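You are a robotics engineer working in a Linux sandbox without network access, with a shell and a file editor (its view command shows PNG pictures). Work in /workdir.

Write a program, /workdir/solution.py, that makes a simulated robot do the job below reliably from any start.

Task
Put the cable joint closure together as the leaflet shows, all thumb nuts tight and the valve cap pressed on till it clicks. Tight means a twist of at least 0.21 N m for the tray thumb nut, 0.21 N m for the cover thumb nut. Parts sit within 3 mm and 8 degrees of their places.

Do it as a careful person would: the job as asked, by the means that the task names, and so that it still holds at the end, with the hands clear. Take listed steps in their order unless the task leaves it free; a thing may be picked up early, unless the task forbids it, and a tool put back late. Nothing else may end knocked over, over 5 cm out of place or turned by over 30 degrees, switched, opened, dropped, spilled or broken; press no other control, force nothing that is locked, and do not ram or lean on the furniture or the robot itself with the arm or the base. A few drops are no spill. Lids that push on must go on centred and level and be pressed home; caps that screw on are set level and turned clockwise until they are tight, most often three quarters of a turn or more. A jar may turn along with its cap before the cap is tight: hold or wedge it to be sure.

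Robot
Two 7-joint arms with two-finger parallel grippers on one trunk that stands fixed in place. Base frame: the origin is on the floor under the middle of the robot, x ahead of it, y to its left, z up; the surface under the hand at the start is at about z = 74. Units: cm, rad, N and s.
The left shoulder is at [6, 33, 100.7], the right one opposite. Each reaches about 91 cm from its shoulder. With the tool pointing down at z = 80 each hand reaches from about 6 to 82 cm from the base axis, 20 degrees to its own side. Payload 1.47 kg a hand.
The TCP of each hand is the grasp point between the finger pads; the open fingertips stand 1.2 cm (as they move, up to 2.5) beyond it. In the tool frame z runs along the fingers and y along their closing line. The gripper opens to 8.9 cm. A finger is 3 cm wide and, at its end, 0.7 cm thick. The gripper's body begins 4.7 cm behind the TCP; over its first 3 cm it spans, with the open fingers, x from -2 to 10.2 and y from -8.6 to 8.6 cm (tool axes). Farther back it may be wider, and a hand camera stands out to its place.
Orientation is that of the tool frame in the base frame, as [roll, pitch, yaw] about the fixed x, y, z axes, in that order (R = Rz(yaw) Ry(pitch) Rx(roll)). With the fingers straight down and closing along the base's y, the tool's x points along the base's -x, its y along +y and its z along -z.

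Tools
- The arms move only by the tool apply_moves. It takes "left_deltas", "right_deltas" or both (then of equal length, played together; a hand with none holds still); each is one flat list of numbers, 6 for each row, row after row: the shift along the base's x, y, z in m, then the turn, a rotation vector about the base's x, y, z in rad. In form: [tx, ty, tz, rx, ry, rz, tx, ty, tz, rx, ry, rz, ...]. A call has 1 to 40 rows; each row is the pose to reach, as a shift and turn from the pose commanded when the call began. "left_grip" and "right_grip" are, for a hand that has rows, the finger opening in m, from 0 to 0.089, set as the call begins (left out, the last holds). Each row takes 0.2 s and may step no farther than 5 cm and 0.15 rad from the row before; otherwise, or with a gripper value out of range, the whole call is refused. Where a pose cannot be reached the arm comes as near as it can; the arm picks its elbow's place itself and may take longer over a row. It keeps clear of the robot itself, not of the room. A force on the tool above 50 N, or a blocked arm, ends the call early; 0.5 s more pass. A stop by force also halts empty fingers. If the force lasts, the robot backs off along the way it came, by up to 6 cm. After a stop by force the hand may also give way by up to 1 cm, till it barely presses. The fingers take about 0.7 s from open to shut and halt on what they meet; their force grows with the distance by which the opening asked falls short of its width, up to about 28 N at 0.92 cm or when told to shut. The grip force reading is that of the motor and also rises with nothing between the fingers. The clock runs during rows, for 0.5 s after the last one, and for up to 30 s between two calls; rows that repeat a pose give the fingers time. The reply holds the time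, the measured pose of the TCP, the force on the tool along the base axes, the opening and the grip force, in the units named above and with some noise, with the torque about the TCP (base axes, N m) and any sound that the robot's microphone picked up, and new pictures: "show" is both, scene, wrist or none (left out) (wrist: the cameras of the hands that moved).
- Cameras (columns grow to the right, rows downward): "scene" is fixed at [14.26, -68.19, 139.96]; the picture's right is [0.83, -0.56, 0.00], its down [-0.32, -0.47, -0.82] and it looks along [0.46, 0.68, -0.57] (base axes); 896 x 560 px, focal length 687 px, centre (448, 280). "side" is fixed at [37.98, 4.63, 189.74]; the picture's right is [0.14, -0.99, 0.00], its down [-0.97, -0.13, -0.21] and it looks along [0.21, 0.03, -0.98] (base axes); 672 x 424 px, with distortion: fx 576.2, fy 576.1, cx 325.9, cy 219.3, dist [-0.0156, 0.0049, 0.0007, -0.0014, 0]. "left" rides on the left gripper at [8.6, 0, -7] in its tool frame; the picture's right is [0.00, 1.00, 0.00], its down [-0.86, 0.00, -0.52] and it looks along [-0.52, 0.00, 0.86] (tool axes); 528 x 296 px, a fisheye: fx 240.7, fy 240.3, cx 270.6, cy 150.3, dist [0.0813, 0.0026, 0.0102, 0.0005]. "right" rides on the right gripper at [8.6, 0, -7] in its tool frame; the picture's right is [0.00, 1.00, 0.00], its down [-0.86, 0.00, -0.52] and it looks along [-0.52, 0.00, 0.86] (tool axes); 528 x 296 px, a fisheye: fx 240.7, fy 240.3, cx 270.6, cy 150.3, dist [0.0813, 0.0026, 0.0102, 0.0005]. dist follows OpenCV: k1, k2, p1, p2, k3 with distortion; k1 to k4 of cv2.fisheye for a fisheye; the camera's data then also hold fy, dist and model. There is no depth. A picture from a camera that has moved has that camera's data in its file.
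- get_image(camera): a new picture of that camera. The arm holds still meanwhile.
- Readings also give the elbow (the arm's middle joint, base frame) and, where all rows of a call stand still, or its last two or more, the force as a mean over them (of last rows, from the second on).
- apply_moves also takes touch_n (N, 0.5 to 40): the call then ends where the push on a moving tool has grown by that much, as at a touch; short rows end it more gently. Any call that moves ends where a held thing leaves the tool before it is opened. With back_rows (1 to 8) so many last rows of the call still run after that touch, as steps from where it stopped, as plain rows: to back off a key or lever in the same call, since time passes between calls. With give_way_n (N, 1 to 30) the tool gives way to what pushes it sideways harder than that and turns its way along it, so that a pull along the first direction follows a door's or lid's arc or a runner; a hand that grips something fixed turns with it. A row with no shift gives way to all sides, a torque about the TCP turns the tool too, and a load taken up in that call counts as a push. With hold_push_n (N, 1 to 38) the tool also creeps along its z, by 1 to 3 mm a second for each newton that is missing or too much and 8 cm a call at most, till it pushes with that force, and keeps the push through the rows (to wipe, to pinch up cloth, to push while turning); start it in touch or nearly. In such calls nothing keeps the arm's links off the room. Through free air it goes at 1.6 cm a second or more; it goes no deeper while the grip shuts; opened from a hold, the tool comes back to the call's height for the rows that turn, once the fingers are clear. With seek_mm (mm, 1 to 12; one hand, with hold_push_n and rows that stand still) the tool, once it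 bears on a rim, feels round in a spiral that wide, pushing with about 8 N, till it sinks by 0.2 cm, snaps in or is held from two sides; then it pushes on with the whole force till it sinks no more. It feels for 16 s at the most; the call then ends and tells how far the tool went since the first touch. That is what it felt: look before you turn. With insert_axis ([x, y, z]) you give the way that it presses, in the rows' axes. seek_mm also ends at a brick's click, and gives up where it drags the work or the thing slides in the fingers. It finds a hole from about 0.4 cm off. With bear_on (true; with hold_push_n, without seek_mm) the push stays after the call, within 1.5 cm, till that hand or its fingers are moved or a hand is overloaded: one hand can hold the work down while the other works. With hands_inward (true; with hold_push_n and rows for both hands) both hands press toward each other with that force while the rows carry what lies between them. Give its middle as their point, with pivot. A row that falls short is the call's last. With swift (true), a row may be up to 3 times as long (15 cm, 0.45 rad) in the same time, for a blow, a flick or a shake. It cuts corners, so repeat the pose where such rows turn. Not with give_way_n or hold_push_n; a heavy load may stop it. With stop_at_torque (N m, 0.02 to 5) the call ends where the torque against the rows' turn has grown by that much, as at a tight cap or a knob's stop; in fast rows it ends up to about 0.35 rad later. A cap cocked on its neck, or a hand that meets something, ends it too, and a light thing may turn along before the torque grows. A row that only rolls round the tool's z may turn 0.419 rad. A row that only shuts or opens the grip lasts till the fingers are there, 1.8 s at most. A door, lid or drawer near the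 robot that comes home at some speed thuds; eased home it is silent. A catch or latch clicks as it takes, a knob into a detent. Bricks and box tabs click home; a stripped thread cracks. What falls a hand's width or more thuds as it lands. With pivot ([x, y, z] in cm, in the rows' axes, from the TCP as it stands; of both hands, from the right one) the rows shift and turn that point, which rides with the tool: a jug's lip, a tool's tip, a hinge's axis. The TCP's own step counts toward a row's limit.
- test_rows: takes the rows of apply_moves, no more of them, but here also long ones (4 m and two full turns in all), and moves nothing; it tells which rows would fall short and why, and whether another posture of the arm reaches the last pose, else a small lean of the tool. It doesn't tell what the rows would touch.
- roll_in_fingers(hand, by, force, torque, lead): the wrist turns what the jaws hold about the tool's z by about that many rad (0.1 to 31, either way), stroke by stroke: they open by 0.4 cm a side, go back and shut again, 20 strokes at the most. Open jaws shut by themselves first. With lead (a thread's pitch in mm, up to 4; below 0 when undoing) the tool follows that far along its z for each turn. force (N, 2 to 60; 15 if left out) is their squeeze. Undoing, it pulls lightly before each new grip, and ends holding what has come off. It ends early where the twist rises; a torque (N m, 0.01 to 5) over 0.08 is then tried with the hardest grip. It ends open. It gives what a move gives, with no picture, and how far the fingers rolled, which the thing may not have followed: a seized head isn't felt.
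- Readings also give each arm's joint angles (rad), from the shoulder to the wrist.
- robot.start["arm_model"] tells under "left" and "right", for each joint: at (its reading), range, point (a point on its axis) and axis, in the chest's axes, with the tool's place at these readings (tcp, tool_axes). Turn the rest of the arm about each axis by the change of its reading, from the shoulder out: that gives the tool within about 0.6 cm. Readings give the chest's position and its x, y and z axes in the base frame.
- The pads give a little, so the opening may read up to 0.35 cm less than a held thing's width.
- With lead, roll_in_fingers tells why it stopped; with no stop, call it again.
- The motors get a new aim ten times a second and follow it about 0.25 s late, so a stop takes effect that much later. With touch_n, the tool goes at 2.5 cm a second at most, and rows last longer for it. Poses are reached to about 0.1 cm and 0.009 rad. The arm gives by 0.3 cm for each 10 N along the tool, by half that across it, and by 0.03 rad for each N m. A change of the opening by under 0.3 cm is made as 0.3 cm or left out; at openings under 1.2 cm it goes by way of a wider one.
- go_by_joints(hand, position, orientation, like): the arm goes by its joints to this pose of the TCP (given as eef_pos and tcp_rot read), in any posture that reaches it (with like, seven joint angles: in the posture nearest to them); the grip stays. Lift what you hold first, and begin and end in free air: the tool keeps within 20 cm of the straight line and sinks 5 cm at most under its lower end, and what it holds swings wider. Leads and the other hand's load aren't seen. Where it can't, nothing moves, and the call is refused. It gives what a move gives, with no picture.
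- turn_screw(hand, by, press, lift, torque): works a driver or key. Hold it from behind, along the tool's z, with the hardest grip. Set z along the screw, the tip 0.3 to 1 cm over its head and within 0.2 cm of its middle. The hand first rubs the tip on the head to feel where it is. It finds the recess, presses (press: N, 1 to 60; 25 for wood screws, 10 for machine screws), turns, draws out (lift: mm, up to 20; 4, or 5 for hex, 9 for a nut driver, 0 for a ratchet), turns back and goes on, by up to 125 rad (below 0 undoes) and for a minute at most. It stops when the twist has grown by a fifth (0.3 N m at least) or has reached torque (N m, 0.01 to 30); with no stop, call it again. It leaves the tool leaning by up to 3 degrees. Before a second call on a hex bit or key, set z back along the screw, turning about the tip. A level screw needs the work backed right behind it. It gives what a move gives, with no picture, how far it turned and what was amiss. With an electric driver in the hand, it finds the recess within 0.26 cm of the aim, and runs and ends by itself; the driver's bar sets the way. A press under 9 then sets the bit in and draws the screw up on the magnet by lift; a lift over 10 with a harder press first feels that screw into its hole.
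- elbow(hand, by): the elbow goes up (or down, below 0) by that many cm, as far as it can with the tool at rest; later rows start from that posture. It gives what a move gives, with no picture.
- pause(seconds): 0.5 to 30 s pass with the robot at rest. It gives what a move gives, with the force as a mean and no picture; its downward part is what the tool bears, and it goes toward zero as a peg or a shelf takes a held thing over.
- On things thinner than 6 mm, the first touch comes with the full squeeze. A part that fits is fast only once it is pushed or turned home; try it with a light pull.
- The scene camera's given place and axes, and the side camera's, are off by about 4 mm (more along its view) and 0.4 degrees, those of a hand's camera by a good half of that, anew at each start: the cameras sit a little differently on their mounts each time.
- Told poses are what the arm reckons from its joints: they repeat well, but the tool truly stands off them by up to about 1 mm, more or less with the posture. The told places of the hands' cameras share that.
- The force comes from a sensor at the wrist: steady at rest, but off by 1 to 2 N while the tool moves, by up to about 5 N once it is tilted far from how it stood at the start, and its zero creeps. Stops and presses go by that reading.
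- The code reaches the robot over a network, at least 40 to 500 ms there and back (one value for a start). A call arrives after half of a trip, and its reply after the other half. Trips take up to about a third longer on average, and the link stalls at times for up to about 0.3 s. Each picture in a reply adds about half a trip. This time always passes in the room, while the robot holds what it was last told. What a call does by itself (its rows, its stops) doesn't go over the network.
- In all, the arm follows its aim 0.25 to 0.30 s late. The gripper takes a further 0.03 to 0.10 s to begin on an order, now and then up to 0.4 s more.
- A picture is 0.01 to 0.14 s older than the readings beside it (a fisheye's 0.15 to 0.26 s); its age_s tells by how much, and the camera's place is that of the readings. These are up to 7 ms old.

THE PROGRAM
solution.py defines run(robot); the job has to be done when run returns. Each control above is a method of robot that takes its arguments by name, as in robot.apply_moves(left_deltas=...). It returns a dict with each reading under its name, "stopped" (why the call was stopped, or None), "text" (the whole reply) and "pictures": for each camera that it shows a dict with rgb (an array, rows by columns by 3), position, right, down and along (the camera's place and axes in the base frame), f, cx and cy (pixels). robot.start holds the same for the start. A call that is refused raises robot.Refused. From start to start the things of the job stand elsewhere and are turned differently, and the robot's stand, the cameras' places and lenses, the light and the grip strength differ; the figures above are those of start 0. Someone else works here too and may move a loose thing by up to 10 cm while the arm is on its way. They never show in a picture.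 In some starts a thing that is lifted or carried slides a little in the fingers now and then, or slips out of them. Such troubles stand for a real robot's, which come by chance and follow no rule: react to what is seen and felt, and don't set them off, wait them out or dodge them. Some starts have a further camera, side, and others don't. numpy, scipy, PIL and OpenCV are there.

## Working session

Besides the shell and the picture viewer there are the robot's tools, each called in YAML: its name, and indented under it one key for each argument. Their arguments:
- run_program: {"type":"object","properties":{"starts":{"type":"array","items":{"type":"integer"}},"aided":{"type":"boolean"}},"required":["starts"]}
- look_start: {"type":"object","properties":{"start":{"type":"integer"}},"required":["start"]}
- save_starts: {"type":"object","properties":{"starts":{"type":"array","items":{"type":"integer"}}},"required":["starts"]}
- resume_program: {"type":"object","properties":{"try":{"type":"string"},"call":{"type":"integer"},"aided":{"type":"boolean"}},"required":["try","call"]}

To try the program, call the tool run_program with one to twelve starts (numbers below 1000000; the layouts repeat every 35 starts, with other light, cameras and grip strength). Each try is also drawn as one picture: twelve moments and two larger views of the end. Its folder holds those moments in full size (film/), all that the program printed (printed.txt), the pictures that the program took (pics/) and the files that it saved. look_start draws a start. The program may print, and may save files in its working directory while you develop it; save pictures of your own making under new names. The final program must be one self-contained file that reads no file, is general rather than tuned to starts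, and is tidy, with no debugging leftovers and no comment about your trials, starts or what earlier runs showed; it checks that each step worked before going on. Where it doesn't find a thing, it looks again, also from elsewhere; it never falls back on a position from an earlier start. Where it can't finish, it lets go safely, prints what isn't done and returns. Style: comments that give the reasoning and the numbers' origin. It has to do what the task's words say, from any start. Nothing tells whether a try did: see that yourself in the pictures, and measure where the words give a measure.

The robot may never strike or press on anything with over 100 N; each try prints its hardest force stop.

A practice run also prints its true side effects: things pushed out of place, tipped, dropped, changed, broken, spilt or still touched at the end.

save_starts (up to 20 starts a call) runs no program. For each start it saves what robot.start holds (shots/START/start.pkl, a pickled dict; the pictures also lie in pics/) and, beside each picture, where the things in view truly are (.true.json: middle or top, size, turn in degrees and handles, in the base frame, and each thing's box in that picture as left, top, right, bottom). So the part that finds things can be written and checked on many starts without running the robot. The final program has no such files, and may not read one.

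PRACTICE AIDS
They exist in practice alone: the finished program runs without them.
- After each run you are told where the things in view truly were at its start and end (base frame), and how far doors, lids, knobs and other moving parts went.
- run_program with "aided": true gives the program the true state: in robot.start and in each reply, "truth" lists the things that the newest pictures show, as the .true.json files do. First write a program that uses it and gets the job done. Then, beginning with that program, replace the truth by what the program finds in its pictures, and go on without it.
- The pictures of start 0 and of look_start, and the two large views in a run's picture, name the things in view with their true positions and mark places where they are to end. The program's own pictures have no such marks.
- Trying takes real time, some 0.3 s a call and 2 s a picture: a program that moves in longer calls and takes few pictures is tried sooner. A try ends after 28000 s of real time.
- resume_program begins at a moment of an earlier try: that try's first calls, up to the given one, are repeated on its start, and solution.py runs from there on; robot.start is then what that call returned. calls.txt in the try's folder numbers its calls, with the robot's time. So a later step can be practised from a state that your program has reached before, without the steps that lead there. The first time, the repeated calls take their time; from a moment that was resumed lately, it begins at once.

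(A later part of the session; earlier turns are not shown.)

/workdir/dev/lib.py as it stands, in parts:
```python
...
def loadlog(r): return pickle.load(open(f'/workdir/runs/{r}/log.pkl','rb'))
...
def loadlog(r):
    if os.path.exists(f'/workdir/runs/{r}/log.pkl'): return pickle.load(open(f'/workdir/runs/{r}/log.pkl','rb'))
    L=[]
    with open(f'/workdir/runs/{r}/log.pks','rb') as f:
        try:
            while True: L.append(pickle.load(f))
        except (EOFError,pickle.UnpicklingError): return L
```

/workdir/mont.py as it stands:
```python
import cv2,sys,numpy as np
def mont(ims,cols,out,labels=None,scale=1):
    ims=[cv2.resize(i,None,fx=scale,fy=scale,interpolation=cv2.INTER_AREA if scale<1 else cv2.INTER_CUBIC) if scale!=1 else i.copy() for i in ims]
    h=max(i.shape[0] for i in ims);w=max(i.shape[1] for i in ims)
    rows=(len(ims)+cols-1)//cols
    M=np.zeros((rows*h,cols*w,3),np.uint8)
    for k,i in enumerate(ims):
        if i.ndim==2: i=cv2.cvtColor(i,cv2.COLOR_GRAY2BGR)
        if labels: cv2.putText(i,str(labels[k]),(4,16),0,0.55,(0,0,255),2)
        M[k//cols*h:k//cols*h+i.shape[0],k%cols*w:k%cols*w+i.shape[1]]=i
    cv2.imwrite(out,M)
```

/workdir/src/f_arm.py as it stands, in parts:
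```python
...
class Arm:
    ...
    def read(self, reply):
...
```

```bash
cd /workdir && cat src/d_view.py src/f_arm.py dev/lib.py dev/spy.py
```

```text
# ------------------------------------------------------------------------------------------------
# Pictures and edge fitting
# ------------------------------------------------------------------------------------------------

class View:
    """One picture and the camera that took it."""

    def __init__(self, picture):
        self.rgb = np.asarray(picture["rgb"], np.float32)
        axes = np.array([picture["right"], picture["down"], picture["along"]], float).T
        self.pose = frame(picture["position"], Rotation.from_matrix(axes).as_rotvec())
        self.focal = np.array([picture["f"], picture.get("fy", picture["f"])])
        self.centre = np.array([picture["cx"], picture["cy"]])
        self.fisheye = picture.get("model") == "fisheye"
        self.dist = np.array(picture.get("dist", np.zeros(5)), float)

    def _stretch(self, radius):
        """Radial distortion.  The fixed cameras' other terms stay below a pixel."""
        terms = self.dist if self.fisheye else self.dist[:2]
        return np.polyval([*terms[::-1], 1], radius ** 2)

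    def pixels(self, points):
        """Where points, given in the camera's frame, lie in the picture."""
        off_axis = np.hypot(points[..., 0], points[..., 1]) + 1e-9
        angle = np.arctan2(off_axis, points[..., 2])
        radius = angle if self.fisheye else np.tan(np.minimum(angle, 1.2))
        scale = radius * self._stretch(radius) / off_axis
        return points[..., :2] * scale[..., None] * self.focal + self.centre

    def rays(self, pixels):
        """Unit directions, in the camera's frame, of pixels."""
        plane = (np.asarray(pixels, float) - self.centre) / self.focal
        radius = seen = np.linalg.norm(plane, axis=-1, keepdims=True)
        for _ in range(8):
            radius = seen / self._stretch(radius)
        angle = radius if self.fisheye else np.arctan(radius)
        return np.concatenate([unit(plane) * np.sin(angle), np.cos(angle)], -1)

    def shows(self, pixels, margin=3):
        size = np.array(self.rgb.shape[1::-1])
        return np.all((pixels >= margin) & (pixels <= size - 1 - margin), axis=-1)


def sample(image, pixels):
    """Interpolated values of an image at a two-dimensional array of pixels."""
    return cv2.remap(image, pixels.astype(np.float32), None, cv2.INTER_CUBIC,
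                     borderMode=cv2.BORDER_REPLICATE)


def hidden(points, blockers, grown=0.12):
    """Which points lie behind one of the (shape, pose) pairs; all is in the camera's frame."""
    behind = np.zeros(len(points), bool)
    for shape, pose in blockers:
        back = inverse(pose)
        entry = shape.entry(back[:3, 3], carry(back, points), grown)
        # What a thing merely rests on or against does not hide it.
        behind |= (1 - entry) * np.linalg.norm(points, axis=1) > 3 * grown
    return behind


def visible_edges(view, shape, pose, blockers):
    """Model points, pixels and picture normals of the edges that stand free in a view.

    Poses are in the camera's frame.
    """
    eye = inverse(pose)[:3, 3]
    points, tangents = shape.edges(eye)
    pixels = view.pixels(carry(pose, points))
    # An edge that points at the camera has no direction in the picture.
    keep = view.shows(pixels) & (np.abs((unit(points - eye) * tangents).sum(1)) < 0.96)
    keep[keep] = shape.entry(eye, points[keep], -0.004) > 1
    keep[keep] = ~hidden(carry(pose, points[keep]), blockers)
    points, tangents, pixels = points[keep], tangents[keep], pixels[keep]
    # An inner edge within 3 pixels of the outline would be taken for the (stronger) outline.
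    pixel = np.linalg.norm(points - eye, axis=1, keepdims=True) / view.focal[0]
    across = unit(np.cross(points - eye, tangents)) * pixel
    beside = np.vstack([points + k * across for k in (-3, -0.1, 0.1, 3)])
    solid = np.isfinite(shape.entry(eye, beside)).reshape(4, -1)
    keep = ~(solid[1] & solid[2]) | (solid[0] & solid[3])
    along = unit(view.pixels(carry(pose, points + 0.01 * tangents)) - pixels)
    return points[keep], pixels[keep], np.c_[-along[:, 1], along[:, 0]][keep]


def nearest_edges(view, pixels, normals, reach):
    """How far along each normal the picture's best edge lies (pixels), and how clear it is."""
    steps = np.arange(-reach - 1, reach + 1.01, 0.5)
    across = pixels[:, None] + steps[:, None] * normals[:, None]
    along = normals[:, None, ::-1] * (0.6, -0.6)
    colours = (sample(view.rgb, across + along) + sample(view.rgb, across - along)) / 2
    slope = np.linalg.norm(colours[:, 2:] - colours[:, :-2], axis=2)
    before, here, after = slope[:, :-2], slope[:, 1:-1], slope[:, 2:]
    steps = steps[2:-2]
    merit = np.sqrt(here) * np.exp(-0.5 * (steps / reach) ** 2) * (here >= np.maximum(before, after))
    best = np.arange(len(pixels)), merit.argmax(1)
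    bend = np.minimum(before[best] - 2 * here[best] + after[best], -1e-6)
    offsets = steps[best[1]] + np.clip(0.25 * (before[best] - after[best]) / bend, -0.5, 0.5)
    # Grain makes slopes of up to about 6 grey levels a pixel; from 30 on an edge is plain.
    return offsets, np.clip((here[best] - 6) / 24, 0, 1) * (merit[best] > 0)


# ------------------------------------------------------------------------------------------------
# Arms
# ------------------------------------------------------------------------------------------------

DOWN = frame(turn=(np.pi, 0, 0))    # fingers down, camera on the +x side
ROW_SHIFT, ROW_TURN = 4.5, 0.145    # just inside apply_moves' 5 cm and 0.15 rad a row


def finger_length(opening):
    """TCP to fingertips.  They swing on 5.5 cm links: 1.2 cm when open, 2.5 cm at most."""
    return np.sqrt(5.5 ** 2 - (opening / 2 - 0.9) ** 2) - 3.0


def lean_and_yaw(tool):
    """A tool pose as a yaw of the downward tool, then a lean about a level axis."""
    axis = np.cross((0, 0, -1), tool[:3, 2])
    lean = unit(axis) * np.arccos(np.clip(-tool[2, 2], -1, 1))
    upright = frame(turn=-lean) @ tool
    return lean, np.arctan2(upright[1, 0], upright[0, 0])


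class Arm:
    """One arm: its latest readings, what it can reach, and straight moves between poses."""

    def __init__(self, robot, hand):
        self.robot, self.hand = robot, hand
        chest = frame(robot.start["chest position"])
        chest[:3, :3] = np.array(robot.start["chest axes"]).T
        self.shoulder = carry(chest, robot.start["arm_model"][hand]["point"][0])
        self.read(robot.start)
        self.aim = self.pose

    def read(self, reply):
        value = {key[len(self.hand) + 1:]: reply[key] for key in reply if key.startswith(self.hand)}
        self.pose = frame(value["eef_pos"], Rotation.from_euler("xyz", value["tcp_rot"]).as_rotvec())
        self.opening = value["width"]
        self.force = np.array(value["contact_force"])
        self.torque = np.array(value["wrist_torque"])
        self.joints = np.array(value["joint angles"])
        return reply

    def bearing(self, tool):
        x, y = tool[:2, 3] - self.shoulder[:2]
        return np.arctan2(y, x)

    def path(self, waypoints, step):
        """Row poses along straight lines; the wrist turns the way that avoids its end stop."""
        here, rows = self.aim, []
        lean, yaw = lean_and_yaw(here)
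        wound = self.bearing(here) + self.joints[6] * np.sign(self.shoulder[1])
        yaw = wound + wrap(yaw - wound)
        for there in waypoints:
            new_lean, new_yaw = lean_and_yaw(there)
            if abs(wrap(new_yaw - yaw)) < 0.3:
                new_yaw = yaw + wrap(new_yaw - yaw)
            else:
                new_yaw = self.bearing(there) + wrap(new_yaw - self.bearing(there))
            shift = there[:3, 3] - here[:3, 3]
            turn = abs(new_yaw - yaw) + np.linalg.norm(new_lean - lean)
            count = max(1, int(np.ceil(max(np.linalg.norm(shift) / step, turn / ROW_TURN))))
            for t in np.arange(1, count + 1) / count:
                rows.append(frame(here[:3, 3] + t * shift, lean + t * (new_lean - lean))
                            @ flat(yaw=yaw + t * (new_yaw - yaw)) @ DOWN)
            here, lean, yaw = there, new_lean, new_yaw
        return rows

    def move(self, *waypoints, opening=None, step=ROW_SHIFT, **options):
        """Go through the waypoints.  Returns the reply of the last call made."""
        rows = self.path(waypoints, step)
        if opening is not None:
            options[self.hand + "_grip"] = float(np.clip(opening, 0, 8.9)) / 100
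        for first in range(0, len(rows), 40):
            some = rows[first:first + 40]
            deltas = [np.r_[(row[:3, 3] - self.aim[:3, 3]) / 100, turn_between(self.aim, row)]
                      for row in some]
            options[self.hand + "_deltas"] = np.concatenate(deltas).tolist()
            reply = self.read(self.robot.apply_moves(**options))
            self.aim = self.pose if reply["stopped"] else some[-1]
            if reply["stopped"]:
                break
        return reply


import glob,pickle,sys,json
sys.path.insert(0,'/workdir')
for f in sorted(glob.glob('/workdir/src/*.py')): exec(compile(open(f).read(),f,'exec'))
from mont import mont
np.set_printoptions(precision=3,suppress=True,linewidth=170)
def toolpose(st,h): return frame(st[h+'_eef_pos'],Rotation.from_euler('xyz',st[h+'_tcp_rot']).as_rotvec())
def loadlog(r): return pickle.load(open(f'/workdir/runs/{r}/log.pkl','rb'))
import os
def loadlog(r):
    if os.path.exists(f'/workdir/runs/{r}/log.pkl'): return pickle.load(open(f'/workdir/runs/{r}/log.pkl','rb'))
    L=[]
    with open(f'/workdir/runs/{r}/log.pks','rb') as f:
        try:
            while True: L.append(pickle.load(f))
        except (EOFError,pickle.UnpicklingError): return L

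import pickle as _pk, os as _os, time as _tm
class Spy:
    def __init__(s,r):
        s._r=r; s.start=r.start; s.Refused=r.Refused; s.log=[]; s.state={}; s.n=0; s.f=open('trace.txt','w'); s.t0=_tm.time(); s.tag=''
        s._keep(r.start)
    def _keep(s,o):
        s.state={**s.state,**{k:v for k,v in o.items() if k!='pictures'}}
        for c,p in o.get('pictures',{}).items():
            e=dict(tag=s.tag,cam=c,pic=p,state=s.state,call=s.n); print('    pic',len(s.log),c,s.tag,file=s.f); s.log.append(0)
            with open('log.pks','ab') as f: _pk.dump(e,f)
    def note(s,*a): print('#',*a,file=s.f,flush=True)
    def __getattr__(s,name):
        def call(**k):
            o=getattr(s._r,name)(**k); s.n+=1
            hs=[h for h in('left','right') if h+'_deltas' in k or k.get('hand')==h]
            kk={a:(f'{len(b)//6}x'+str([round(v*m,2) for v,m in zip(b[-6:],(100,100,100,1,1,1))]) if a.endswith('deltas') else (round(b,4) if isinstance(b,float) else b)) for a,b in k.items()}
            print(s.n,f'[{_tm.time()-s.t0:.0f}] t={o.get("time_s")}',name if name!='apply_moves' else '',*[f'{a}={b}' for a,b in kk.items()],file=s.f)
            for h in hs:
                if h+'_eef_pos' in o: print('     ',f"p={o[h+'_eef_pos']} r={o[h+'_tcp_rot']} F={o[h+'_contact_force']} T={o[h+'_wrist_torque']} w={o[h+'_width']} g={o[h+'_finger_force']} q={[round(v,1) for v in o[h+'_joint angles']]}".replace(', ',','),file=s.f)
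            ex=[l for l in o['text'].split('\n') if not l.startswith(('left_','right_','chest','time_s','taken'))]
            if ex or o['stopped']: print('      !!',o['stopped'],'|',' / '.join(l for l in ex if not (o['stopped'] and o['stopped'] in l)),file=s.f)
            s._keep(o); s.f.flush(); return o
        return call
```

```bash
cd /workdir && cat dev/e5.py && cat dev/meas.py && cat lay.py mont.py
```

```text
def run(robot):
    robot=Spy(robot); n=int(_os.getcwd().split('start')[-1]); r=np.radians
    L,R=Arm(robot,'left'),Arm(robot,'right'); S=flat(58.76,13.02,74,r(-89.05))
    L.move(flat(45,45,98,0)@DOWN); R.move(flat(45,-35,98,0)@DOWN)
    def pick(a,P,w,tipz,yaw):
        G=flat(0,0,tipz+finger_length(w),yaw)@DOWN; T=P@G
        a.move(raised(T,12),raised(T,5),opening=w+1.4,show='wrist'); a.move(T,touch_n=6); a.move(T,opening=w-1); a.move(raised(T,11),show='wrist'); return G
    def show(a,b,G,yaw):
        s=1 if a is L else -1
        P=flat(45,-8,95,yaw); a.move(raised(a.aim,8),P@G)
        # other camera looks horizontally
        for el in (0,-0.5):
            al=np.array([0,s*np.cos(el),-np.sin(el)]); dn=np.array([0,-s*np.sin(el),-np.cos(el)])*-1; C=np.eye(4); C[:3,:3]=np.c_[np.cross(dn,al),dn,al]; C[:3,3]=P[:3,3]+(0,0,2)-al*19
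            T=C@inverse(frame([8.55,0,-7.02],[-0.4258,-0.4262,1.5293]))
            b.move(nudged(T,(0,-s*6,0)),T,T,show='wrist')
        b.move(nudged(T,(0,-s*6,0)),flat(45,-s*38,98,0)@DOWN)
    def put(a,G,P,up,w,pushes=(3,8,15),free=True):
        T=P@G; a.move(raised(T,up+3),raised(T,up+1),raised(T,up+1),show='wrist')
        for f in pushes:
            a.move(raised(T,-.5),touch_n=f,step=.4)
        robot.get_image(camera=a.hand)
        if free: let(a,w)
    def let(a,w):
        a.move(a.aim,opening=w+.5); a.move(raised(a.aim,8),show='wrist')
    def roll(a,**k): a.read(robot.roll_in_fingers(hand=a.hand,**k)); a.aim=a.pose; robot.get_image(camera=a.hand)
    if n==0:
        G=pick(L,flat(39.94,24.2,74,r(10.3)),2.0,1.7,np.pi/2); show(L,R,G,r(-90)); put(L,G,S@flat(-13,-2.35,2.4),3.4,2.0)
        G=pick(L,flat(39.02,1.03,74,0),2.0,3.0,0); show(L,R,G,r(-90)); put(L,G,S@flat(-9.8,0,.8,np.pi),6,2.0)
    if n==35:
        G=pick(R,flat(75.1,-40.05,74,r(-135.2)),1.2,2.6,np.pi/2); show(R,L,G,0); put(R,G,S@flat(9.8,0,.8),5,1.2)
        G=pick(R,flat(58.48,-10.42,74,r(1)),5.4,.15,0); show(R,L,G,r(90)); put(R,G,S@flat(0,0,1.2,np.pi),5.4,5.4)
    if n in(70,105):
        G=pick(L,flat(56.19,45.05,74,r(-5.7)),5.0,1.0,0); put(L,G,S@flat(0,0,5.8),1.7,5.0)
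        if n==105:
            L.move(flat(45,45,98,0)@DOWN)
            G=pick(R,flat(68.18,-4.6,74,r(-90)),1.55,.4,0); show(R,L,G,r(90)); put(R,G,S@flat(0,0,8.8,r(90)),1.3,1.55,(3,8,12,15)); R.move(flat(45,-35,98,0)@DOWN)
        G=pick(L,flat(46.63,12.61,74,r(90)),2.7,.55,0)
        if n==70: show(L,R,G,r(-90))
        put(L,G,S@flat(-9,-6.6,6.5,r(90)),1,2.7,(3,),False)
        if n==70:
            for k in range(3): roll(L,by=12,lead=1,torque=.26)
        else:
            L.move(*[L.aim@flat(yaw=.25*k) for k in range(1,7)],hold_push_n=4,show='wrist')
            for k in range(2): roll(L,by=31,lead=2,torque=.3)
        L.move(raised(L.aim,8),show='wrist')
exec(open('/workdir/dev/lib.py').read())
NOM=frame([8.55,0,-7.02],[-0.4258,-0.4262,1.5293])
D0=dict(L=13.5,W=8.0,H=5.5,s0=5.7,s1=6.05,sz=5.52,ringx=-10,ro=1.5,ri=1.15,rz=2.1,sx=9,sy=6.7,sr=.3,st=7.5,px=5.5,pr=.4,pt=6.5,pc=5.7,ptr=.22,mr=.3,mt=6.5,m0=5.1,
 nx=9.8,ny=2.1,nr=.25,nt=3.2,ti=12.5,t1=1.07,t2=3.65,wi=4.85,fl=.6,slz=2.2,wo=5.3,ft=.5,
 cL=14,cW=8,cH=.5,chx=9,chy=6.7,chr=.45,hx=7.7,hy=2.5,hz=2.6,vr=.38,vt=4.3,
 ex=1.0,ey=1.6,ez=3.3,eg=.6,ec=1.23,
 tx=7,ty=2.7,tz=1.0,thx=5.5,thr=.52,tcr=.47,p0=1.1,p1=4.5,py=2.3,
 kx=.7,ky=2.9,kz=.3,khy=2.1,khr=.4,ktx=.6,kty=1.2,ktz=4,
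 ur=1.37,uz=1.6,uh=.35,u0=0.4,dr=1.0,dz=4.6,d1=3.7,dr0=.95,ar=.78,az=1.8,
 f_in=0.0,f_tip=1.2,f_x=1.5,f_out=.7,f_step=-.6,f_out2=1.25,f_x2=1.0,f_top=-2.0,f_pad=-2.3)
D0.update(H=5.8,s0=5.45,s1=5.75,ringx=-9.8,ro=1.35,ri=1.06,rz=2.4,sy=6.6,sr=.28,sr2=.22,st=7.5,pt=6.6,ptr=.2,mr=.28,mr2=.2,mt=6.4,m0=4.7,nr=.29,t1=1.04,t2=3.56,wi=4.82,fl=.8,slz=2.4,ta=12.65,tb=13.35,tH=5.75,sz=5.82,nt=3.3,ntr=.15,wt=5.0)
def shell(d):
    s=Shape(0.35)
    for k in (-1,1):
        s.block(both(d['L']),(k*d['wt'],k*d['W']),(d['H']-d['ft'],d['H']))
        s.loop(rectangle(both(d['L']),(k*d['wt'],k*d['W'])),d['H'])
        s.block(both(d['L']),(k*d['wi'],k*d['wo']),(0,d['H']-.5))
        s.loop(rectangle(both(d['L']-.02),(k*d['s0'],k*d['s1'])),d['H']+.01)
        s.box((k*d['ti'],k*d['L']),both(d['wo']),(0,d['slz']))
        s.rod(k*d['px'],0,d['pr'],1.2,d['pc']); s.circle(k*d['px'],0,d['pt'],d['ptr'])
        s.rod(d['nx'],k*d['ny'],d['nr'],d['fl'],d['nt']-.5); s.circle(d['nx'],k*d['ny'],d['nt'],d['ntr'])
        for ys in ((-d['wi'],-d['t2']),both(d['t1']),(d['t2'],d['wi'])):
            s.block((k*d['ti'],k*d['L']),ys,(d['slz'],d['H']-.8)); s.block((k*d['ta'],k*d['tb']),ys,(d['slz'],d['tH']))
            s.loop(rectangle((k*d['ta'],k*d['tb']),ys),d['tH'])
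        for j in (-1,1):
            s.rod(k*d['sx'],j*d['sy'],d['sr'],d['H']+.01,d['st']-.1); s.circle(k*d['sx'],j*d['sy'],d['st'],d['sr2'])
    s.block(both(d['L']),both(d['wo']),(0,d['fl']))
    s.loop(rectangle(both(d['ti']),both(d['wi'])),d['fl'])
    s.rod(d['ringx'],0,d['ro'],d['fl'],d['rz']); s.circle(d['ringx'],0,d['rz'],d['ri']); s.circle(d['ringx'],0,d['rz'],d['ro'])
    s.rod(0,0,d['mr'],d['m0'],d['mt']-.1); s.circle(0,0,d['mt'],d['mr2'])
    return s
def cover(d):
    s=Shape(.35); s.box(both(d['cL']),both(d['cW']),(0,d['cH'])); s.box(both(d['hx']),both(d['hy']),(d['cH'],d['hz']))
    s.cylinder(0,0,d['vr'],d['hz'],d['vt'])
    for k in (-1,1):
        for j in (-1,1): s.circle(k*d['chx'],j*d['chy'],d['cH'],d['chr'])
    return s
def seal(d):
    s=Shape(.15); x,y,g,c=d['ex'],d['ey'],d['eg'],d['ec']
    h=[(x,y),(g,y),(g,c),(-g,c),(-g,y),(-x,y)]
    s.prism(h+[(-a,-b) for a,b in h],0,d['ez']); s.block(both(x),both(c),(0,d['ez']))
    for k in(-1,1): s.block((k*g,k*x),both(y),(0,d['ez']))
    return s
def tray(d):
    s=Shape(.25); s.box(both(d['tx']),both(d['ty']),(0,d['tz'])); s.circle(0,0,d['tz'],d['tcr'])
    for k in (-1,1): s.circle(k*d['thx'],0,d['tz'],d['thr']); s.loop(rectangle((k*d['p0'],k*d['p1']),both(d['py'])),d['tz'])
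    return s
def link(d):
    s=Shape(.15); s.box(both(d['kx']),both(d['ky']),(0,d['kz'])); s.box(both(d['ktx']),both(d['kty']),(d['kz'],d['ktz']))
    for k in (-1,1): s.circle(0,k*d['khy'],d['kz'],d['khr'])
    return s
def nut(d):
    s=Shape(.15); s.cylinder(0,0,d['ur'],d['u0'],d['uz']); s.circle(0,0,d['uz'],d['uh']); return s
def cart(d):
    s=Shape(.15); s.cylinder(0,0,d['dr'],d['d1'],d['dz']); s.cylinder(0,0,d['dr0'],0,d['d1']); return s
def cap(d):
    s=Shape(.15); s.cylinder(0,0,d['ar'],0,d['az']); return s
def fingers(w=8.89):
    s=Shape(.15)
    for k in (-1,1):
        s.block(both(1.55),(k*(w/2-.05),k*(w/2+.8)),(-3,1.35)); s.block(both(1.55),(k*w/2,k*(w/2+1.4)),(-3,-.3)); s.block(both(2),(k*w/2,k*(w/2+4)),(-6,-1.8))
    return s
def draw(view,items,scale=3,crop=True):
    im=cv2.resize(np.clip(view.rgb,0,255).astype(np.uint8)[...,::-1],None,fx=scale,fy=scale,interpolation=cv2.INTER_CUBIC)
    allp=[]
    for px in items:
        for u,v in px: cv2.circle(im,(int(((u+.5)*scale-.5)*8),int(((v+.5)*scale-.5)*8)),6,(255,0,255),-1,cv2.LINE_AA,3)
        allp.append(px)
    if crop:
        p=np.vstack(allp); lo=np.maximum(0,(p.min(0)-6)*scale).astype(int); hi=((p.max(0)+7)*scale).astype(int); im=im[lo[1]:hi[1],lo[0]:hi[0]]
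    return im
def solve(entries,objs,free,D,usetool=True,iters=(5,4,3,2,2,1.5,1.5),he=None,fix_he=False,intr=False,verbose=True):
    """objs: list of [fn,[x,y,yaw]]"""
    views=[View(e['pic']) for e in entries]
    base=[toolpose(e['state'],e['cam'])@NOM if usetool else v.pose for e,v in zip(entries,views)]
    c0=views[0].centre.copy(); f0=views[0].focal.copy()
    x=np.r_[np.zeros(10) if he is None else he,np.ravel([o[1] for o in objs]),[D[k] for k in free]]
    no=len(objs); F=[(fingers(),inverse(NOM))]
    def unpack(x):
        d=dict(D); d.update(zip(free,x[10+3*no:]))
        for v in views: v.centre=c0+x[7:9]; v.focal=f0+x[9]
        cams=[inverse(b@frame(x[:3],x[3:6])) for b in base]
        return d,cams,[flat(*x[10+3*i:12+3*i],74+x[6],x[12+3*i]) for i in range(no)]
    for reach in iters:
        d,cams,ps=unpack(x); shapes=[o[0](d) for o in objs]; obs=[]
        for vi,v in enumerate(views):
            for oi in range(no):
                P=cams[vi]@ps[oi]
                if np.linalg.norm(P[:3,3])>45: continue
                bl=F+[(shapes[j],cams[vi]@ps[j]) for j in range(no) if j!=oi]
                pts,px,n=visible_edges(v,shapes[oi],P,bl)
                if len(pts)<15: continue
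                allp=shapes[oi].edges(inverse(P)[:3,3])[0]
                from scipy.spatial import cKDTree
                idx=cKDTree(allp).query(pts)[1]
                off,w=nearest_edges(v,px,n,reach)
                obs.append((vi,oi,idx,px+n*off[:,None],n,w,len(allp),px))
        def res(x):
            d,cams,ps=unpack(x); cache={}; out=[]
            for vi,oi,idx,t,n,w,N,_ in obs:
                f=objs[oi][0]
                if f not in cache: cache[f]=f(d)
                P=cams[vi]@ps[oi]; a=cache[f].edges(inverse(P)[:3,3])[0]
                if len(a)!=N: return None
                out.append(((views[vi].pixels(carry(P,a[idx]))-t)*n).sum(1))
            return np.concatenate(out)
        r=res(x); J=np.zeros((len(r),len(x))); w0=np.concatenate([o[5] for o in obs])
        for k in range(len(x)):
            if (k<7 and fix_he) or (7<=k<10 and not intr): continue
            for e in (1e-5,-1e-5):
                y=x.copy(); y[k]+=e; r2=res(y)
                if r2 is not None: J[:,k]=(r2-r)/e; break
        dx=np.zeros(len(x))
        for _ in range(6):
            w=w0/(1+((r+J@dx)/(reach*.25))**2)**2
            dx=-np.linalg.solve(J.T@(J*w[:,None])+np.eye(len(x))*np.r_[[1]*6,1e9,[.01]*3,[20]*(len(x)-10)],J.T@(w*r))
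        x=x+dx
    rr=r+J@dx
    d,cams,ps=unpack(x)
    if verbose:
        print('med res',np.median(np.abs(rr[w0>.9])).round(3),'he',x[:3],x[3:6].round(4).tolist(),'z',x[6].round(3),'intr',x[7:10])
        print([(o[0].__name__,*x[10+3*i:12+3*i].round(2).tolist(),round(float(np.degrees(x[12+3*i])),1)) for i,o in enumerate(objs)])
        print({k:round(float(d[k]),3) for k in free})
    # per-view shift of object 0
    k=0; pv=[]
    for o in obs:
        n=len(o[2])
        if o[1]==0:
            Jv=J[k:k+n][:,[10,11,6,12]]; wv=w[k:k+n]; pv.append(-np.linalg.lstsq(Jv*np.sqrt(wv)[:,None],rr[k:k+n]*np.sqrt(wv),rcond=None)[0])
        k+=n
    pv=np.array(pv)
    if verbose: print('per view std',pv.std(0).round(4).tolist())
    for i,o in enumerate(objs): o[1]=x[10+3*i:13+3*i]
    return x,d,views,obs,pv
D0.update(L=13.45,W=7.95,H=5.8,s0=5.44,s1=5.76,sr=.3,sr2=.2,mr=.3,nt=3.4,t1=1.0,t2=3.7,wi=4.8,wt=4.82,tH=5.8,wo=5.3)
import json,glob,pickle,numpy as np
def things(s):
    T={}
    for f in glob.glob(f'/workdir/shots/{s}/pics/*.true.json'):
        for t in json.load(open(f))['things']:
            T[(t['name'],tuple(t['centre']))]=t
    return sorted(T.values(),key=lambda t:t['name'])
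def start(s): return pickle.load(open(f'/workdir/shots/{s}/start.pkl','rb'))
if __name__=='__main__':
  for s in range(40):
    d=start(s)
    T=things(s)
    sh=[t for t in T if t['name']=='closure shell'][0]
    cv=[t for t in T if t['name']=='closure cover'][0]
    print(s,len(T),list(d['pictures']),d['left_eef_pos'],d['right_eef_pos'],d['pictures']['scene']['position'],sh['centre'],sh['yaw'],sh['size'],cv['centre'],cv['yaw'])
import cv2,sys,numpy as np
def mont(ims,cols,out,labels=None,scale=1):
    ims=[cv2.resize(i,None,fx=scale,fy=scale,interpolation=cv2.INTER_AREA if scale<1 else cv2.INTER_CUBIC) if scale!=1 else i.copy() for i in ims]
    h=max(i.shape[0] for i in ims);w=max(i.shape[1] for i in ims)
    rows=(len(ims)+cols-1)//cols
    M=np.zeros((rows*h,cols*w,3),np.uint8)
    for k,i in enumerate(ims):
        if i.ndim==2: i=cv2.cvtColor(i,cv2.COLOR_GRAY2BGR)
        if labels: cv2.putText(i,str(labels[k]),(4,16),0,0.55,(0,0,255),2)
        M[k//cols*h:k//cols*h+i.shape[0],k%cols*w:k%cols*w+i.shape[1]]=i
    cv2.imwrite(out,M)
```

```bash
cd /workdir && cut -c1-330 runs/007_start105/trace.txt | grep -v "joints allow" | sed -e 's/ q=\[.*//' | tail -n 110
```

```text
    pic 0 scene 
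    pic 1 right 
    pic 2 left 
    pic 3 side 
1 [6] t=5.0  left_deltas=22x[7.58, 17.77, -11.64, -0.0, 0.0, 3.14]
      p=[44.98,45.05,97.98] r=[3.142,0.0,0.002] F=[-0.1,0.1,0.3] T=[0.0,-0.01,0.0] w=8.88 g=0.1
2 [10] t=10.0  right_deltas=22x[6.65, -26.99, -8.47, 0.0, 0.0, -3.14]
      p=[45.0,-34.99,97.98] r=[-3.142,0.0,0.002] F=[-0.5,0.3,0.0] T=[-0.05,-0.06,0.0] w=8.88 g=0.0
3 [14] t=11.7  show=wrist left_grip=0.064 left_deltas=6x[11.19, 0.05, -15.74, 0.0, 0.0, -0.1]
      p=[56.19,45.16,82.31] r=[3.14,0.002,-0.094] F=[0.1,0.2,0.0] T=[-0.02,0.02,0.01] w=6.39 g=0.0
    pic 4 left 
4 [18] t=14.3  touch_n=6 left_deltas=2x[0.0, 0.0, -5.0, 0.0, 0.0, -0.0]
      p=[56.21,45.05,77.23] r=[3.14,0.0,-0.094] F=[-0.1,0.0,-0.1] T=[0.0,-0.01,0.0] w=6.39 g=0.0
5 [20] t=15.3  left_grip=0.04 left_deltas=1x[0.0, 0.0, 0.0, 0.0, 0.0, 0.0]
      p=[56.2,45.06,77.25] r=[3.14,0.0,-0.094] F=[-0.1,0.5,0.3] T=[0.2,-0.1,0.07] w=4.99 g=20.1
6 [23] t=16.6  show=wrist left_deltas=3x[0.0, 0.0, 11.0, 0.0, 0.0, 0.0]
      p=[56.15,45.02,88.21] r=[3.14,0.002,-0.096] F=[-0.2,-0.1,-3.8] T=[0.02,-0.03,0.0] w=4.99 g=20.2
    pic 5 left 
7 [31] t=19.9  show=wrist left_deltas=13x[2.57, -32.03, -2.5, -0.0, 0.0, -1.45]
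      p=[58.71,13.08,85.74] r=[3.141,0.0,-1.552] F=[0.0,0.2,-3.7] T=[-0.01,0.0,0.0] w=4.99 g=20.3
    pic 6 left 
8 [35] t=22.4  touch_n=3 left_deltas=9x[0.0, 0.0, -3.2, 0.0, 0.0, 0.0]
      p=[58.74,13.03,83.04] r=[3.141,0.0,-1.552] F=[0.1,0.1,-2.9] T=[-0.11,-0.02,-0.02] w=4.99 g=20.2
9 [38] t=23.5  touch_n=8 left_deltas=2x[0.02, -0.01, -0.48, 0.0, -0.0, -0.0]
      p=[58.8,13.01,83.05] r=[3.141,0.0,-1.552] F=[0.3,0.0,-3.5] T=[0.0,0.03,0.0] w=4.99 g=20.2
10 [41] t=24.5  touch_n=15 left_deltas=2x[-0.04, 0.01, -0.49, 0.0, -0.0, -0.0]
      p=[58.84,13.0,83.04] r=[-3.138,-0.002,-1.552] F=[0.9,0.4,3.0] T=[-0.04,-0.16,0.11] w=4.99 g=20.3
11 [42] t=None get_image camera=left
    pic 7 left 
12 [44] t=26.0  left_grip=0.055 left_deltas=1x[0.0, 0.0, 0.0, -0.0, 0.0, -0.0]
      p=[58.81,13.0,83.05] r=[-3.138,-0.002,-1.552] F=[0.2,-0.2,-0.3] T=[0.03,0.02,0.0] w=5.47 g=0.0
13 [46] t=26.9  show=wrist left_deltas=2x[0.0, 0.0, 8.0, 0.0, -0.0, 0.0]
      p=[58.72,13.02,90.52] r=[-3.138,-0.002,-1.552] F=[0.4,0.0,-0.6] T=[0.01,0.05,0.0] w=5.47 g=0.0
    pic 8 left 
14 [49] t=29.7  left_deltas=11x[-13.76, 31.98, 7.44, 0.0, -0.0, 1.55]
      p=[44.94,44.96,97.96] r=[-3.14,0.0,-0.002] F=[0.1,-0.2,-0.4] T=[0.02,0.0,0.0] w=5.47 g=0.1
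15 [55] t=33.7  show=wrist right_grip=0.0295 right_deltas=13x[23.18, 30.4, -16.1, 0.0, 0.0, -1.57]
      p=[68.21,-4.63,82.01] r=[3.142,0.0,-1.569] F=[0.0,-0.3,0.1] T=[0.05,0.0,0.01] w=2.97 g=0.0
    pic 9 right 
16 [58] t=36.3  touch_n=6 right_deltas=2x[0.0, 0.0, -5.0, 0.0, 0.0, 0.0]
      p=[68.19,-4.57,76.96] r=[3.142,0.0,-1.569] F=[-0.2,-0.2,0.1] T=[0.03,-0.03,0.01] w=2.97 g=0.0
17 [60] t=38.1  right_grip=0.0055 right_deltas=1x[0.0, 0.0, 0.0, 0.0, 0.0, 0.0]
      p=[68.23,-4.55,76.98] r=[3.142,0.0,-1.569] F=[-0.3,-0.1,1.8] T=[-0.02,0.0,0.01] w=1.61 g=20.3
18 [64] t=39.4  show=wrist right_deltas=3x[0.0, 0.0, 11.0, 0.0, 0.0, 0.0]
      p=[68.21,-4.64,87.95] r=[3.142,0.0,-1.569] F=[-0.3,-0.2,0.5] T=[0.02,-0.05,0.0] w=1.61 g=19.9
    pic 10 right 
19 [74] t=44.8  right_deltas=24x[-23.18, -3.4, 10.0, 0.0, 0.0, 3.14]
      p=[44.94,-7.98,97.9] r=[-3.138,0.0,1.574] F=[-0.2,0.2,0.2] T=[-0.03,-0.03,-0.02] w=1.61 g=20.3
20 [85] t=49.6  show=wrist left_deltas=21x[0.01, -44.43, 2.69, -0.8, 0.8, 1.42]
      p=[44.95,0.54,100.64] r=[3.14,1.028,1.564] F=[-0.1,0.2,-0.1] T=[0.06,-0.02,0.01] w=5.47 g=0.1
    pic 11 left 
21 [90] t=51.6  show=wrist left_deltas=7x[0.0, 0.72, -4.56, -0.5, 0.0, 0.0]
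      p=[44.99,1.3,96.15] r=[3.103,1.524,1.532] F=[-0.1,0.2,-0.1] T=[0.09,-0.01,0.01] w=5.47 g=0.1
    pic 12 left 
22 [100] t=57.0  left_deltas=24x[-0.01, 36.71, 1.87, 1.18, -1.18, -1.23]
      p=[44.94,37.99,97.99] r=[3.14,0.0,-0.005] F=[0.0,0.2,0.0] T=[-0.02,0.0,0.0] w=5.47 g=0.1
23 [107] t=60.1  show=wrist right_deltas=13x[13.76, 21.02, -9.9, -0.0, -0.0, -1.55]
      p=[58.78,13.01,87.99] r=[-3.136,0.002,0.016] F=[-0.4,-0.2,0.2] T=[0.02,-0.06,0.0] w=1.61 g=20.2
    pic 13 right 
24 [110] t=61.8  touch_n=3 right_deltas=7x[0.0, 0.0, -2.8, 0.0, 0.0, 0.0]
      p=[58.74,12.99,86.78] r=[-3.136,0.002,0.017] F=[-0.2,0.0,-0.4] T=[0.0,-0.04,0.01] w=1.61 g=20.2
25 [114] t=63.4  touch_n=8 right_deltas=4x[0.02, 0.03, -1.58, -0.01, -0.0, -0.0]
      p=[58.8,13.06,85.84] r=[3.14,-0.004,0.017] F=[-1.1,-0.6,1.0] T=[-0.01,-0.08,0.01] w=1.61 g=20.3
26 [117] t=64.3  touch_n=12 right_deltas=2x[-0.04, -0.04, -0.64, 0.0, 0.0, -0.0]
      p=[58.79,13.07,85.82] r=[-3.14,-0.009,0.016] F=[-1.5,-1.5,7.1] T=[0.02,-0.05,0.01] w=1.61 g=20.3
27 [118] t=65.1  touch_n=15 right_deltas=1x[0.0, 0.0, 0.0, -0.0, 0.0, 0.0]
      p=[58.79,13.07,85.82] r=[-3.14,-0.009,0.016] F=[-1.2,-1.5,7.2] T=[0.03,-0.02,0.01] w=1.61 g=19.5
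28 [120] t=None get_image camera=right
    pic 14 right 
29 [122] t=66.6  right_grip=0.0205 right_deltas=1x[0.0, 0.0, 0.0, 0.0, 0.0, 0.0]
      p=[58.77,13.06,85.82] r=[-3.14,-0.009,0.016] F=[-0.6,-0.5,0.0] T=[0.07,-0.09,0.01] w=2.0 g=0.0
30 [124] t=67.6  show=wrist right_deltas=2x[0.0, 0.0, 8.0, 0.0, 0.0, 0.0]
      p=[58.74,13.03,93.05] r=[3.14,-0.002,0.016] F=[-0.7,-0.3,-0.3] T=[0.04,-0.1,0.0] w=2.0 g=0.0
    pic 15 right 
31 [129] t=71.5  right_deltas=12x[-13.76, -48.02, 4.8, 0.0, 0.0, -0.02]
      p=[45.01,-34.99,97.95] r=[-3.142,0.002,0.0] F=[-0.2,-0.3,0.0] T=[0.04,-0.02,0.0] w=2.0 g=0.1
32 [135] t=74.7  show=wrist left_grip=0.041 left_deltas=13x[1.63, -25.39, -15.97, 0.0, 0.0, 1.57]
      p=[46.63,12.59,82.13] r=[3.14,0.004,1.569] F=[0.7,0.0,0.5] T=[-0.02,0.06,0.01] w=4.07 g=0.1
    pic 16 left 
33 [139] t=77.3  touch_n=6 left_deltas=2x[0.0, 0.0, -5.0, 0.0, 0.0, 0.0]
      p=[46.61,12.61,77.95] r=[3.137,0.003,1.569] F=[0.3,-0.3,-0.1] T=[0.05,0.03,0.0] w=4.07 g=0.1
34 [142] t=78.7  left_grip=0.017 left_deltas=1x[0.02, 0.0, -0.92, 0.0, 0.0, 0.0]
      p=[46.78,12.53,77.58] r=[3.138,-0.002,1.567] F=[-2.2,1.0,10.7] T=[-0.01,0.07,-0.01] w=2.71 g=20.6
35 [146] t=80.0  show=wrist left_deltas=3x[0.0, 0.0, 11.0, 0.0, 0.0, -0.0]
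      p=[46.65,12.66,88.05] r=[-3.141,-0.003,1.569] F=[0.5,-0.1,-0.4] T=[0.02,0.06,0.0] w=2.71 g=20.7
    pic 17 left 
36 [154] t=83.2  show=wrist left_deltas=13x[5.38, 9.3, -2.5, -0.0, -0.0, -1.55]
      p=[52.02,21.98,85.45] r=[3.141,0.0,0.016] F=[0.0,0.2,-0.2] T=[-0.03,0.0,0.01] w=2.71 g=20.3
    pic 18 left 
37 [158] t=84.6  touch_n=3 left_deltas=7x[0.0, 0.0, -2.5, 0.0, -0.0, -0.0]
      p=[52.01,21.91,84.68] r=[3.141,0.0,0.016] F=[0.4,-0.1,0.5] T=[0.01,0.01,-0.01] w=2.71 g=20.4
38 [160] t=None get_image camera=left
    pic 19 left 
39 [170] t=87.7  hold_push_n=4 show=wrist left_deltas=12x[0.0, 0.0, 0.0, 0.0, -0.0, -1.5]
      p=[52.05,21.95,84.65] r=[-3.14,0.0,-1.487] F=[-1.3,0.7,4.0] T=[-0.01,0.08,0.03] w=2.71 g=20.1
    pic 20 left 
40 [285] t=148.9 roll_in_fingers hand=left by=31 lead=2 torque=0.3
      p=[52.09,21.9,84.54] r=[3.138,-0.005,-3.067] F=[0.3,0.3,0.0] T=[-0.04,0.03,0.0] w=4.12 g=0.0
      !! None | fingers rolled: 17.279 / strokes: 7
41 [286] t=None get_image camera=left
    pic 21 left 
42 [394] t=208.3 roll_in_fingers hand=left by=31 lead=2 torque=0.3
      p=[52.02,21.98,84.27] r=[3.142,-0.004,-3.072] F=[0.2,0.2,0.0] T=[-0.03,0.02,-0.01] w=4.16 g=0.1
      !! None | fingers rolled: 15.708 / strokes: 6
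43 [395] t=None get_image camera=left
    pic 22 left 
44 [397] t=209.3  show=wrist left_deltas=2x[0.0, 0.0, 8.0, 0.0, -0.0, 0.0]
      p=[52.01,22.0,92.22] r=[3.142,-0.004,-3.072] F=[0.1,0.4,-0.2] T=[-0.05,0.02,-0.01] w=4.12 g=0.1
    pic 23 left 
```

View /workdir/start0/pics/000_scene.png

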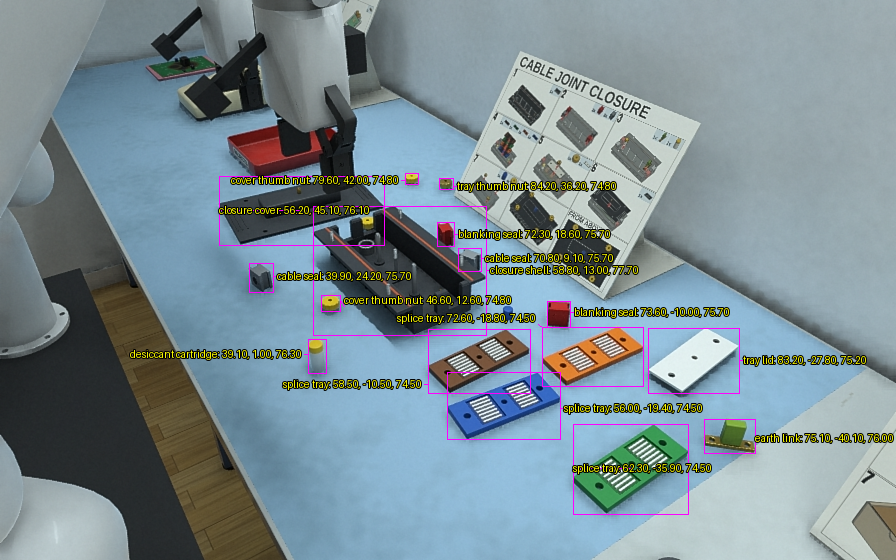

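```bash
cd /workdir && for s in 105 70; do echo == $s; sed -e 's/ q=\[.*//' -e "s/[a-z]* joints allow a turn about the tool's z of: \[[^]]*\]//g" runs/007_start$s/trace.txt | grep -v '!! None | *\(/ *\)*$' | cut -c1-300 | awk -v s=$s '{ if (s==105) { if ($0 ~ /!!/ ) print prev2 "\n" $0; prev2=prev; prev=$0 } else print }' | tail -n 62; done
```

```text
== 105
8 [35] t=22.4  touch_n=3 left_deltas=9x[0.0, 0.0, -3.2, 0.0, 0.0, 0.0]
      !! stopped in row 9 (left hand): the force on the tool changed by as much as was asked; the commanded pose now lies on the row's line, as far along as the tool got | 
9 [38] t=23.5  touch_n=8 left_deltas=2x[0.02, -0.01, -0.48, 0.0, -0.0, -0.0]
      !! stopped in row 2 (left hand): the force on the tool changed by as much as was asked; the commanded pose now lies on the row's line, as far along as the tool got | 
24 [110] t=61.8  touch_n=3 right_deltas=7x[0.0, 0.0, -2.8, 0.0, 0.0, 0.0]
      !! stopped in row 5 (right hand): the force on the tool changed by as much as was asked; the commanded pose now lies on the row's line, as far along as the tool got | 
25 [114] t=63.4  touch_n=8 right_deltas=4x[0.02, 0.03, -1.58, -0.01, -0.0, -0.0]
      !! stopped in row 4 (right hand): the force on the tool changed by as much as was asked; the commanded pose now lies on the row's line, as far along as the tool got | 
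29 [122] t=66.6  right_grip=0.0205 right_deltas=1x[0.0, 0.0, 0.0, 0.0, 0.0, 0.0]
      !! None |  / heard: snap
33 [139] t=77.3  touch_n=6 left_deltas=2x[0.0, 0.0, -5.0, 0.0, 0.0, 0.0]
      !! stopped in row 2 (left hand): the force on the tool changed by as much as was asked; the commanded pose now lies on the row's line, as far along as the tool got | 
37 [158] t=84.6  touch_n=3 left_deltas=7x[0.0, 0.0, -2.5, 0.0, -0.0, -0.0]
      !! stopped in row 4 (left hand): the force on the tool changed by as much as was asked; the commanded pose now lies on the row's line, as far along as the tool got | 
40 [285] t=148.9 roll_in_fingers hand=left by=31 lead=2 torque=0.3
      !! None | fingers rolled: 17.279 / strokes: 7
42 [394] t=208.3 roll_in_fingers hand=left by=31 lead=2 torque=0.3
      !! None | fingers rolled: 15.708 / strokes: 6
== 70
    pic 6 left 
8 [38] t=23.7  touch_n=3 left_deltas=9x[0.0, 0.0, -3.2, -0.0, 0.0, 0.0]
      p=[58.77,13.06,83.06] r=[-3.14,-0.002,-1.557] F=[0.1,0.3,-2.4] T=[-0.12,-0.02,-0.01] w=5.0 g=27.3
      !! stopped in row 9 (left hand): the force on the tool changed by as much as was asked; the commanded pose now lies on the row's line, as far along as the tool got | 
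9 [42] t=25.0  touch_n=8 left_deltas=2x[-0.01, -0.04, -0.5, 0.0, 0.0, 0.0]
      p=[58.77,13.04,83.05] r=[-3.14,-0.002,-1.557] F=[0.0,-0.3,-2.0] T=[0.12,-0.04,0.0] w=5.0 g=26.2
      !! stopped in row 2 (left hand): the force on the tool changed by as much as was asked; the commanded pose now lies on the row's line, as far along as the tool got | 
10 [44] t=26.1  touch_n=15 left_deltas=2x[-0.01, -0.02, -0.49, 0.0, 0.0, 0.0]
      p=[58.87,12.96,83.07] r=[-3.14,0.004,-1.548] F=[0.0,1.1,4.2] T=[-0.13,-0.28,-0.12] w=5.0 g=27.2
11 [46] t=None get_image camera=left
    pic 7 left 
12 [50] t=28.3  left_grip=0.055 left_deltas=1x[0.0, 0.0, 0.0, 0.0, -0.0, 0.0]
      p=[58.88,12.95,83.09] r=[-3.14,0.005,-1.548] F=[0.2,0.4,0.0] T=[-0.07,0.04,0.0] w=5.43 g=0.0
13 [52] t=29.4  show=wrist left_deltas=2x[0.0, 0.0, 8.0, 0.0, 0.0, 0.0]
      p=[58.65,13.08,90.48] r=[-3.14,0.005,-1.548] F=[0.2,0.4,-0.5] T=[-0.06,0.03,0.0] w=5.43 g=0.1
    pic 8 left 
14 [61] t=35.0  show=wrist left_grip=0.041 left_deltas=24x[-12.13, -0.41, -8.53, 0.0, 0.0, 3.13]
      p=[46.64,12.59,82.01] r=[3.141,0.0,1.576] F=[0.2,0.6,0.4] T=[-0.1,0.03,0.01] w=4.05 g=0.0
    pic 9 left 
15 [66] t=37.7  touch_n=6 left_deltas=2x[0.0, 0.0, -5.0, 0.0, 0.0, 0.0]
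      p=[46.68,12.59,78.06] r=[3.138,0.002,1.574] F=[0.0,0.5,0.0] T=[-0.08,0.02,0.01] w=4.05 g=0.0
      !! stopped in row 2 (left hand): the force on the tool changed by as much as was asked; the commanded pose now lies on the row's line, as far along as the tool got | 
16 [68] t=38.6  left_grip=0.017 left_deltas=1x[-0.05, 0.02, -1.03, 0.0, 0.0, -0.0]
      p=[46.82,12.49,78.15] r=[3.14,0.005,1.574] F=[-5.2,2.8,24.1] T=[0.06,0.33,0.01] w=1.73 g=2.2
17 [71] t=40.0  show=wrist left_deltas=3x[0.0, 0.0, 11.0, 0.0, 0.0, 0.0]
      p=[46.52,12.61,88.03] r=[3.138,0.003,1.574] F=[-0.2,0.3,0.4] T=[-0.05,-0.02,0.01] w=1.63 g=0.0
    pic 10 left 
18 [79] t=45.7  left_deltas=24x[-1.63, -20.61, 10.0, -0.0, -0.0, -3.14]
      p=[44.89,-8.01,98.08] r=[-3.138,0.003,-1.572] F=[0.1,-0.1,-0.3] T=[0.0,0.01,0.0] w=1.63 g=0.1
19 [87] t=50.6  show=wrist right_deltas=21x[-0.01, 18.43, 2.69, 0.8, 0.8, -1.42]
      p=[45.0,-16.57,100.72] r=[3.135,1.026,-1.576] F=[0.5,-0.4,-0.7] T=[0.11,0.02,0.07] w=8.87 g=0.0
    pic 11 right 
20 [91] t=52.8  show=wrist right_deltas=7x[0.0, -0.72, -4.56, 0.5, -0.0, 0.0]
      p=[44.93,-17.29,96.15] r=[-3.114,1.527,-1.543] F=[0.0,-0.1,-1.0] T=[0.14,-0.02,0.0] w=8.87 g=0.2
    pic 12 right 
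21 [97] t=58.3  right_deltas=24x[0.01, -20.71, 1.87, -1.18, -1.18, 1.23]
      p=[44.99,-37.96,98.04] r=[3.141,0.002,-0.002] F=[0.0,0.0,-0.4] T=[-0.01,0.0,0.01] w=8.87 g=0.1
22 [102] t=61.8  show=wrist left_deltas=13x[7.01, 29.91, -12.5, -0.0, 0.0, 1.59]
      p=[51.95,21.96,85.56] r=[3.14,0.002,0.015] F=[0.3,0.3,0.2] T=[-0.06,0.05,0.01] w=1.63 g=0.1
    pic 13 left 
23 [105] t=64.0  touch_n=3 left_deltas=7x[0.0, 0.0, -2.5, 0.0, 0.0, 0.0]
      p=[51.94,21.96,83.06] r=[3.141,0.002,0.015] F=[0.3,0.1,-0.2] T=[-0.03,0.05,0.01] w=1.63 g=0.1
24 [106] t=None get_image camera=left
    pic 14 left 
25 [245] t=131.3 roll_in_fingers hand=left by=12 lead=1 torque=0.26
      p=[52.07,21.91,83.05] r=[-3.138,0.0,-0.745] F=[0.6,0.3,-0.1] T=[-0.05,0.1,0.0] w=1.27 g=0.1
      !! None | fingers rolled: 10.175 / strokes: 10
26 [247] t=None get_image camera=left
    pic 15 left 
27 [335] t=179.3 roll_in_fingers hand=left by=12 lead=1 torque=0.26
      p=[51.94,21.89,83.09] r=[-3.133,0.0,-0.174] F=[-0.3,0.5,0.3] T=[-0.08,-0.04,0.0] w=1.27 g=0.0
      !! None | fingers rolled: 12.008 / strokes: 6
28 [337] t=None get_image camera=left
    pic 16 left 
29 [408] t=220.1 roll_in_fingers hand=left by=12 lead=1 torque=0.26
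      p=[51.91,21.98,83.07] r=[3.136,0.005,-2.76] F=[-0.2,0.3,0.3] T=[-0.05,-0.03,0.01] w=1.27 g=0.1
      !! None | fingers rolled: 12.008 / strokes: 5
30 [410] t=None get_image camera=left
    pic 17 left 
31 [412] t=221.4  show=wrist left_deltas=2x[0.0, 0.0, 8.0, -0.0, 0.0, -0.0]
      p=[51.87,21.96,91.05] r=[3.138,0.007,-2.759] F=[0.2,0.7,0.3] T=[-0.12,0.03,0.02] w=1.27 g=0.1
    pic 18 left 
```

```bash
cd /workdir && cat > /tmp/a.py <<'E'
exec(open('/workdir/dev/lib.py').read())
L=loadlog('007_start105'); M=loadlog('007_start70')
ims=[L[i]['pic']['rgb'][...,::-1] for i in (6,11,12,13,14,15,18,19,21)]+[M[i]['pic']['rgb'][...,::-1] for i in (10,11,12)]
mont(ims,3,'v/a.png',[6,11,12,13,14,15,18,19,21,'70:10',11,12])
E
python3 /tmp/a.py
```

```text
(no output)
```

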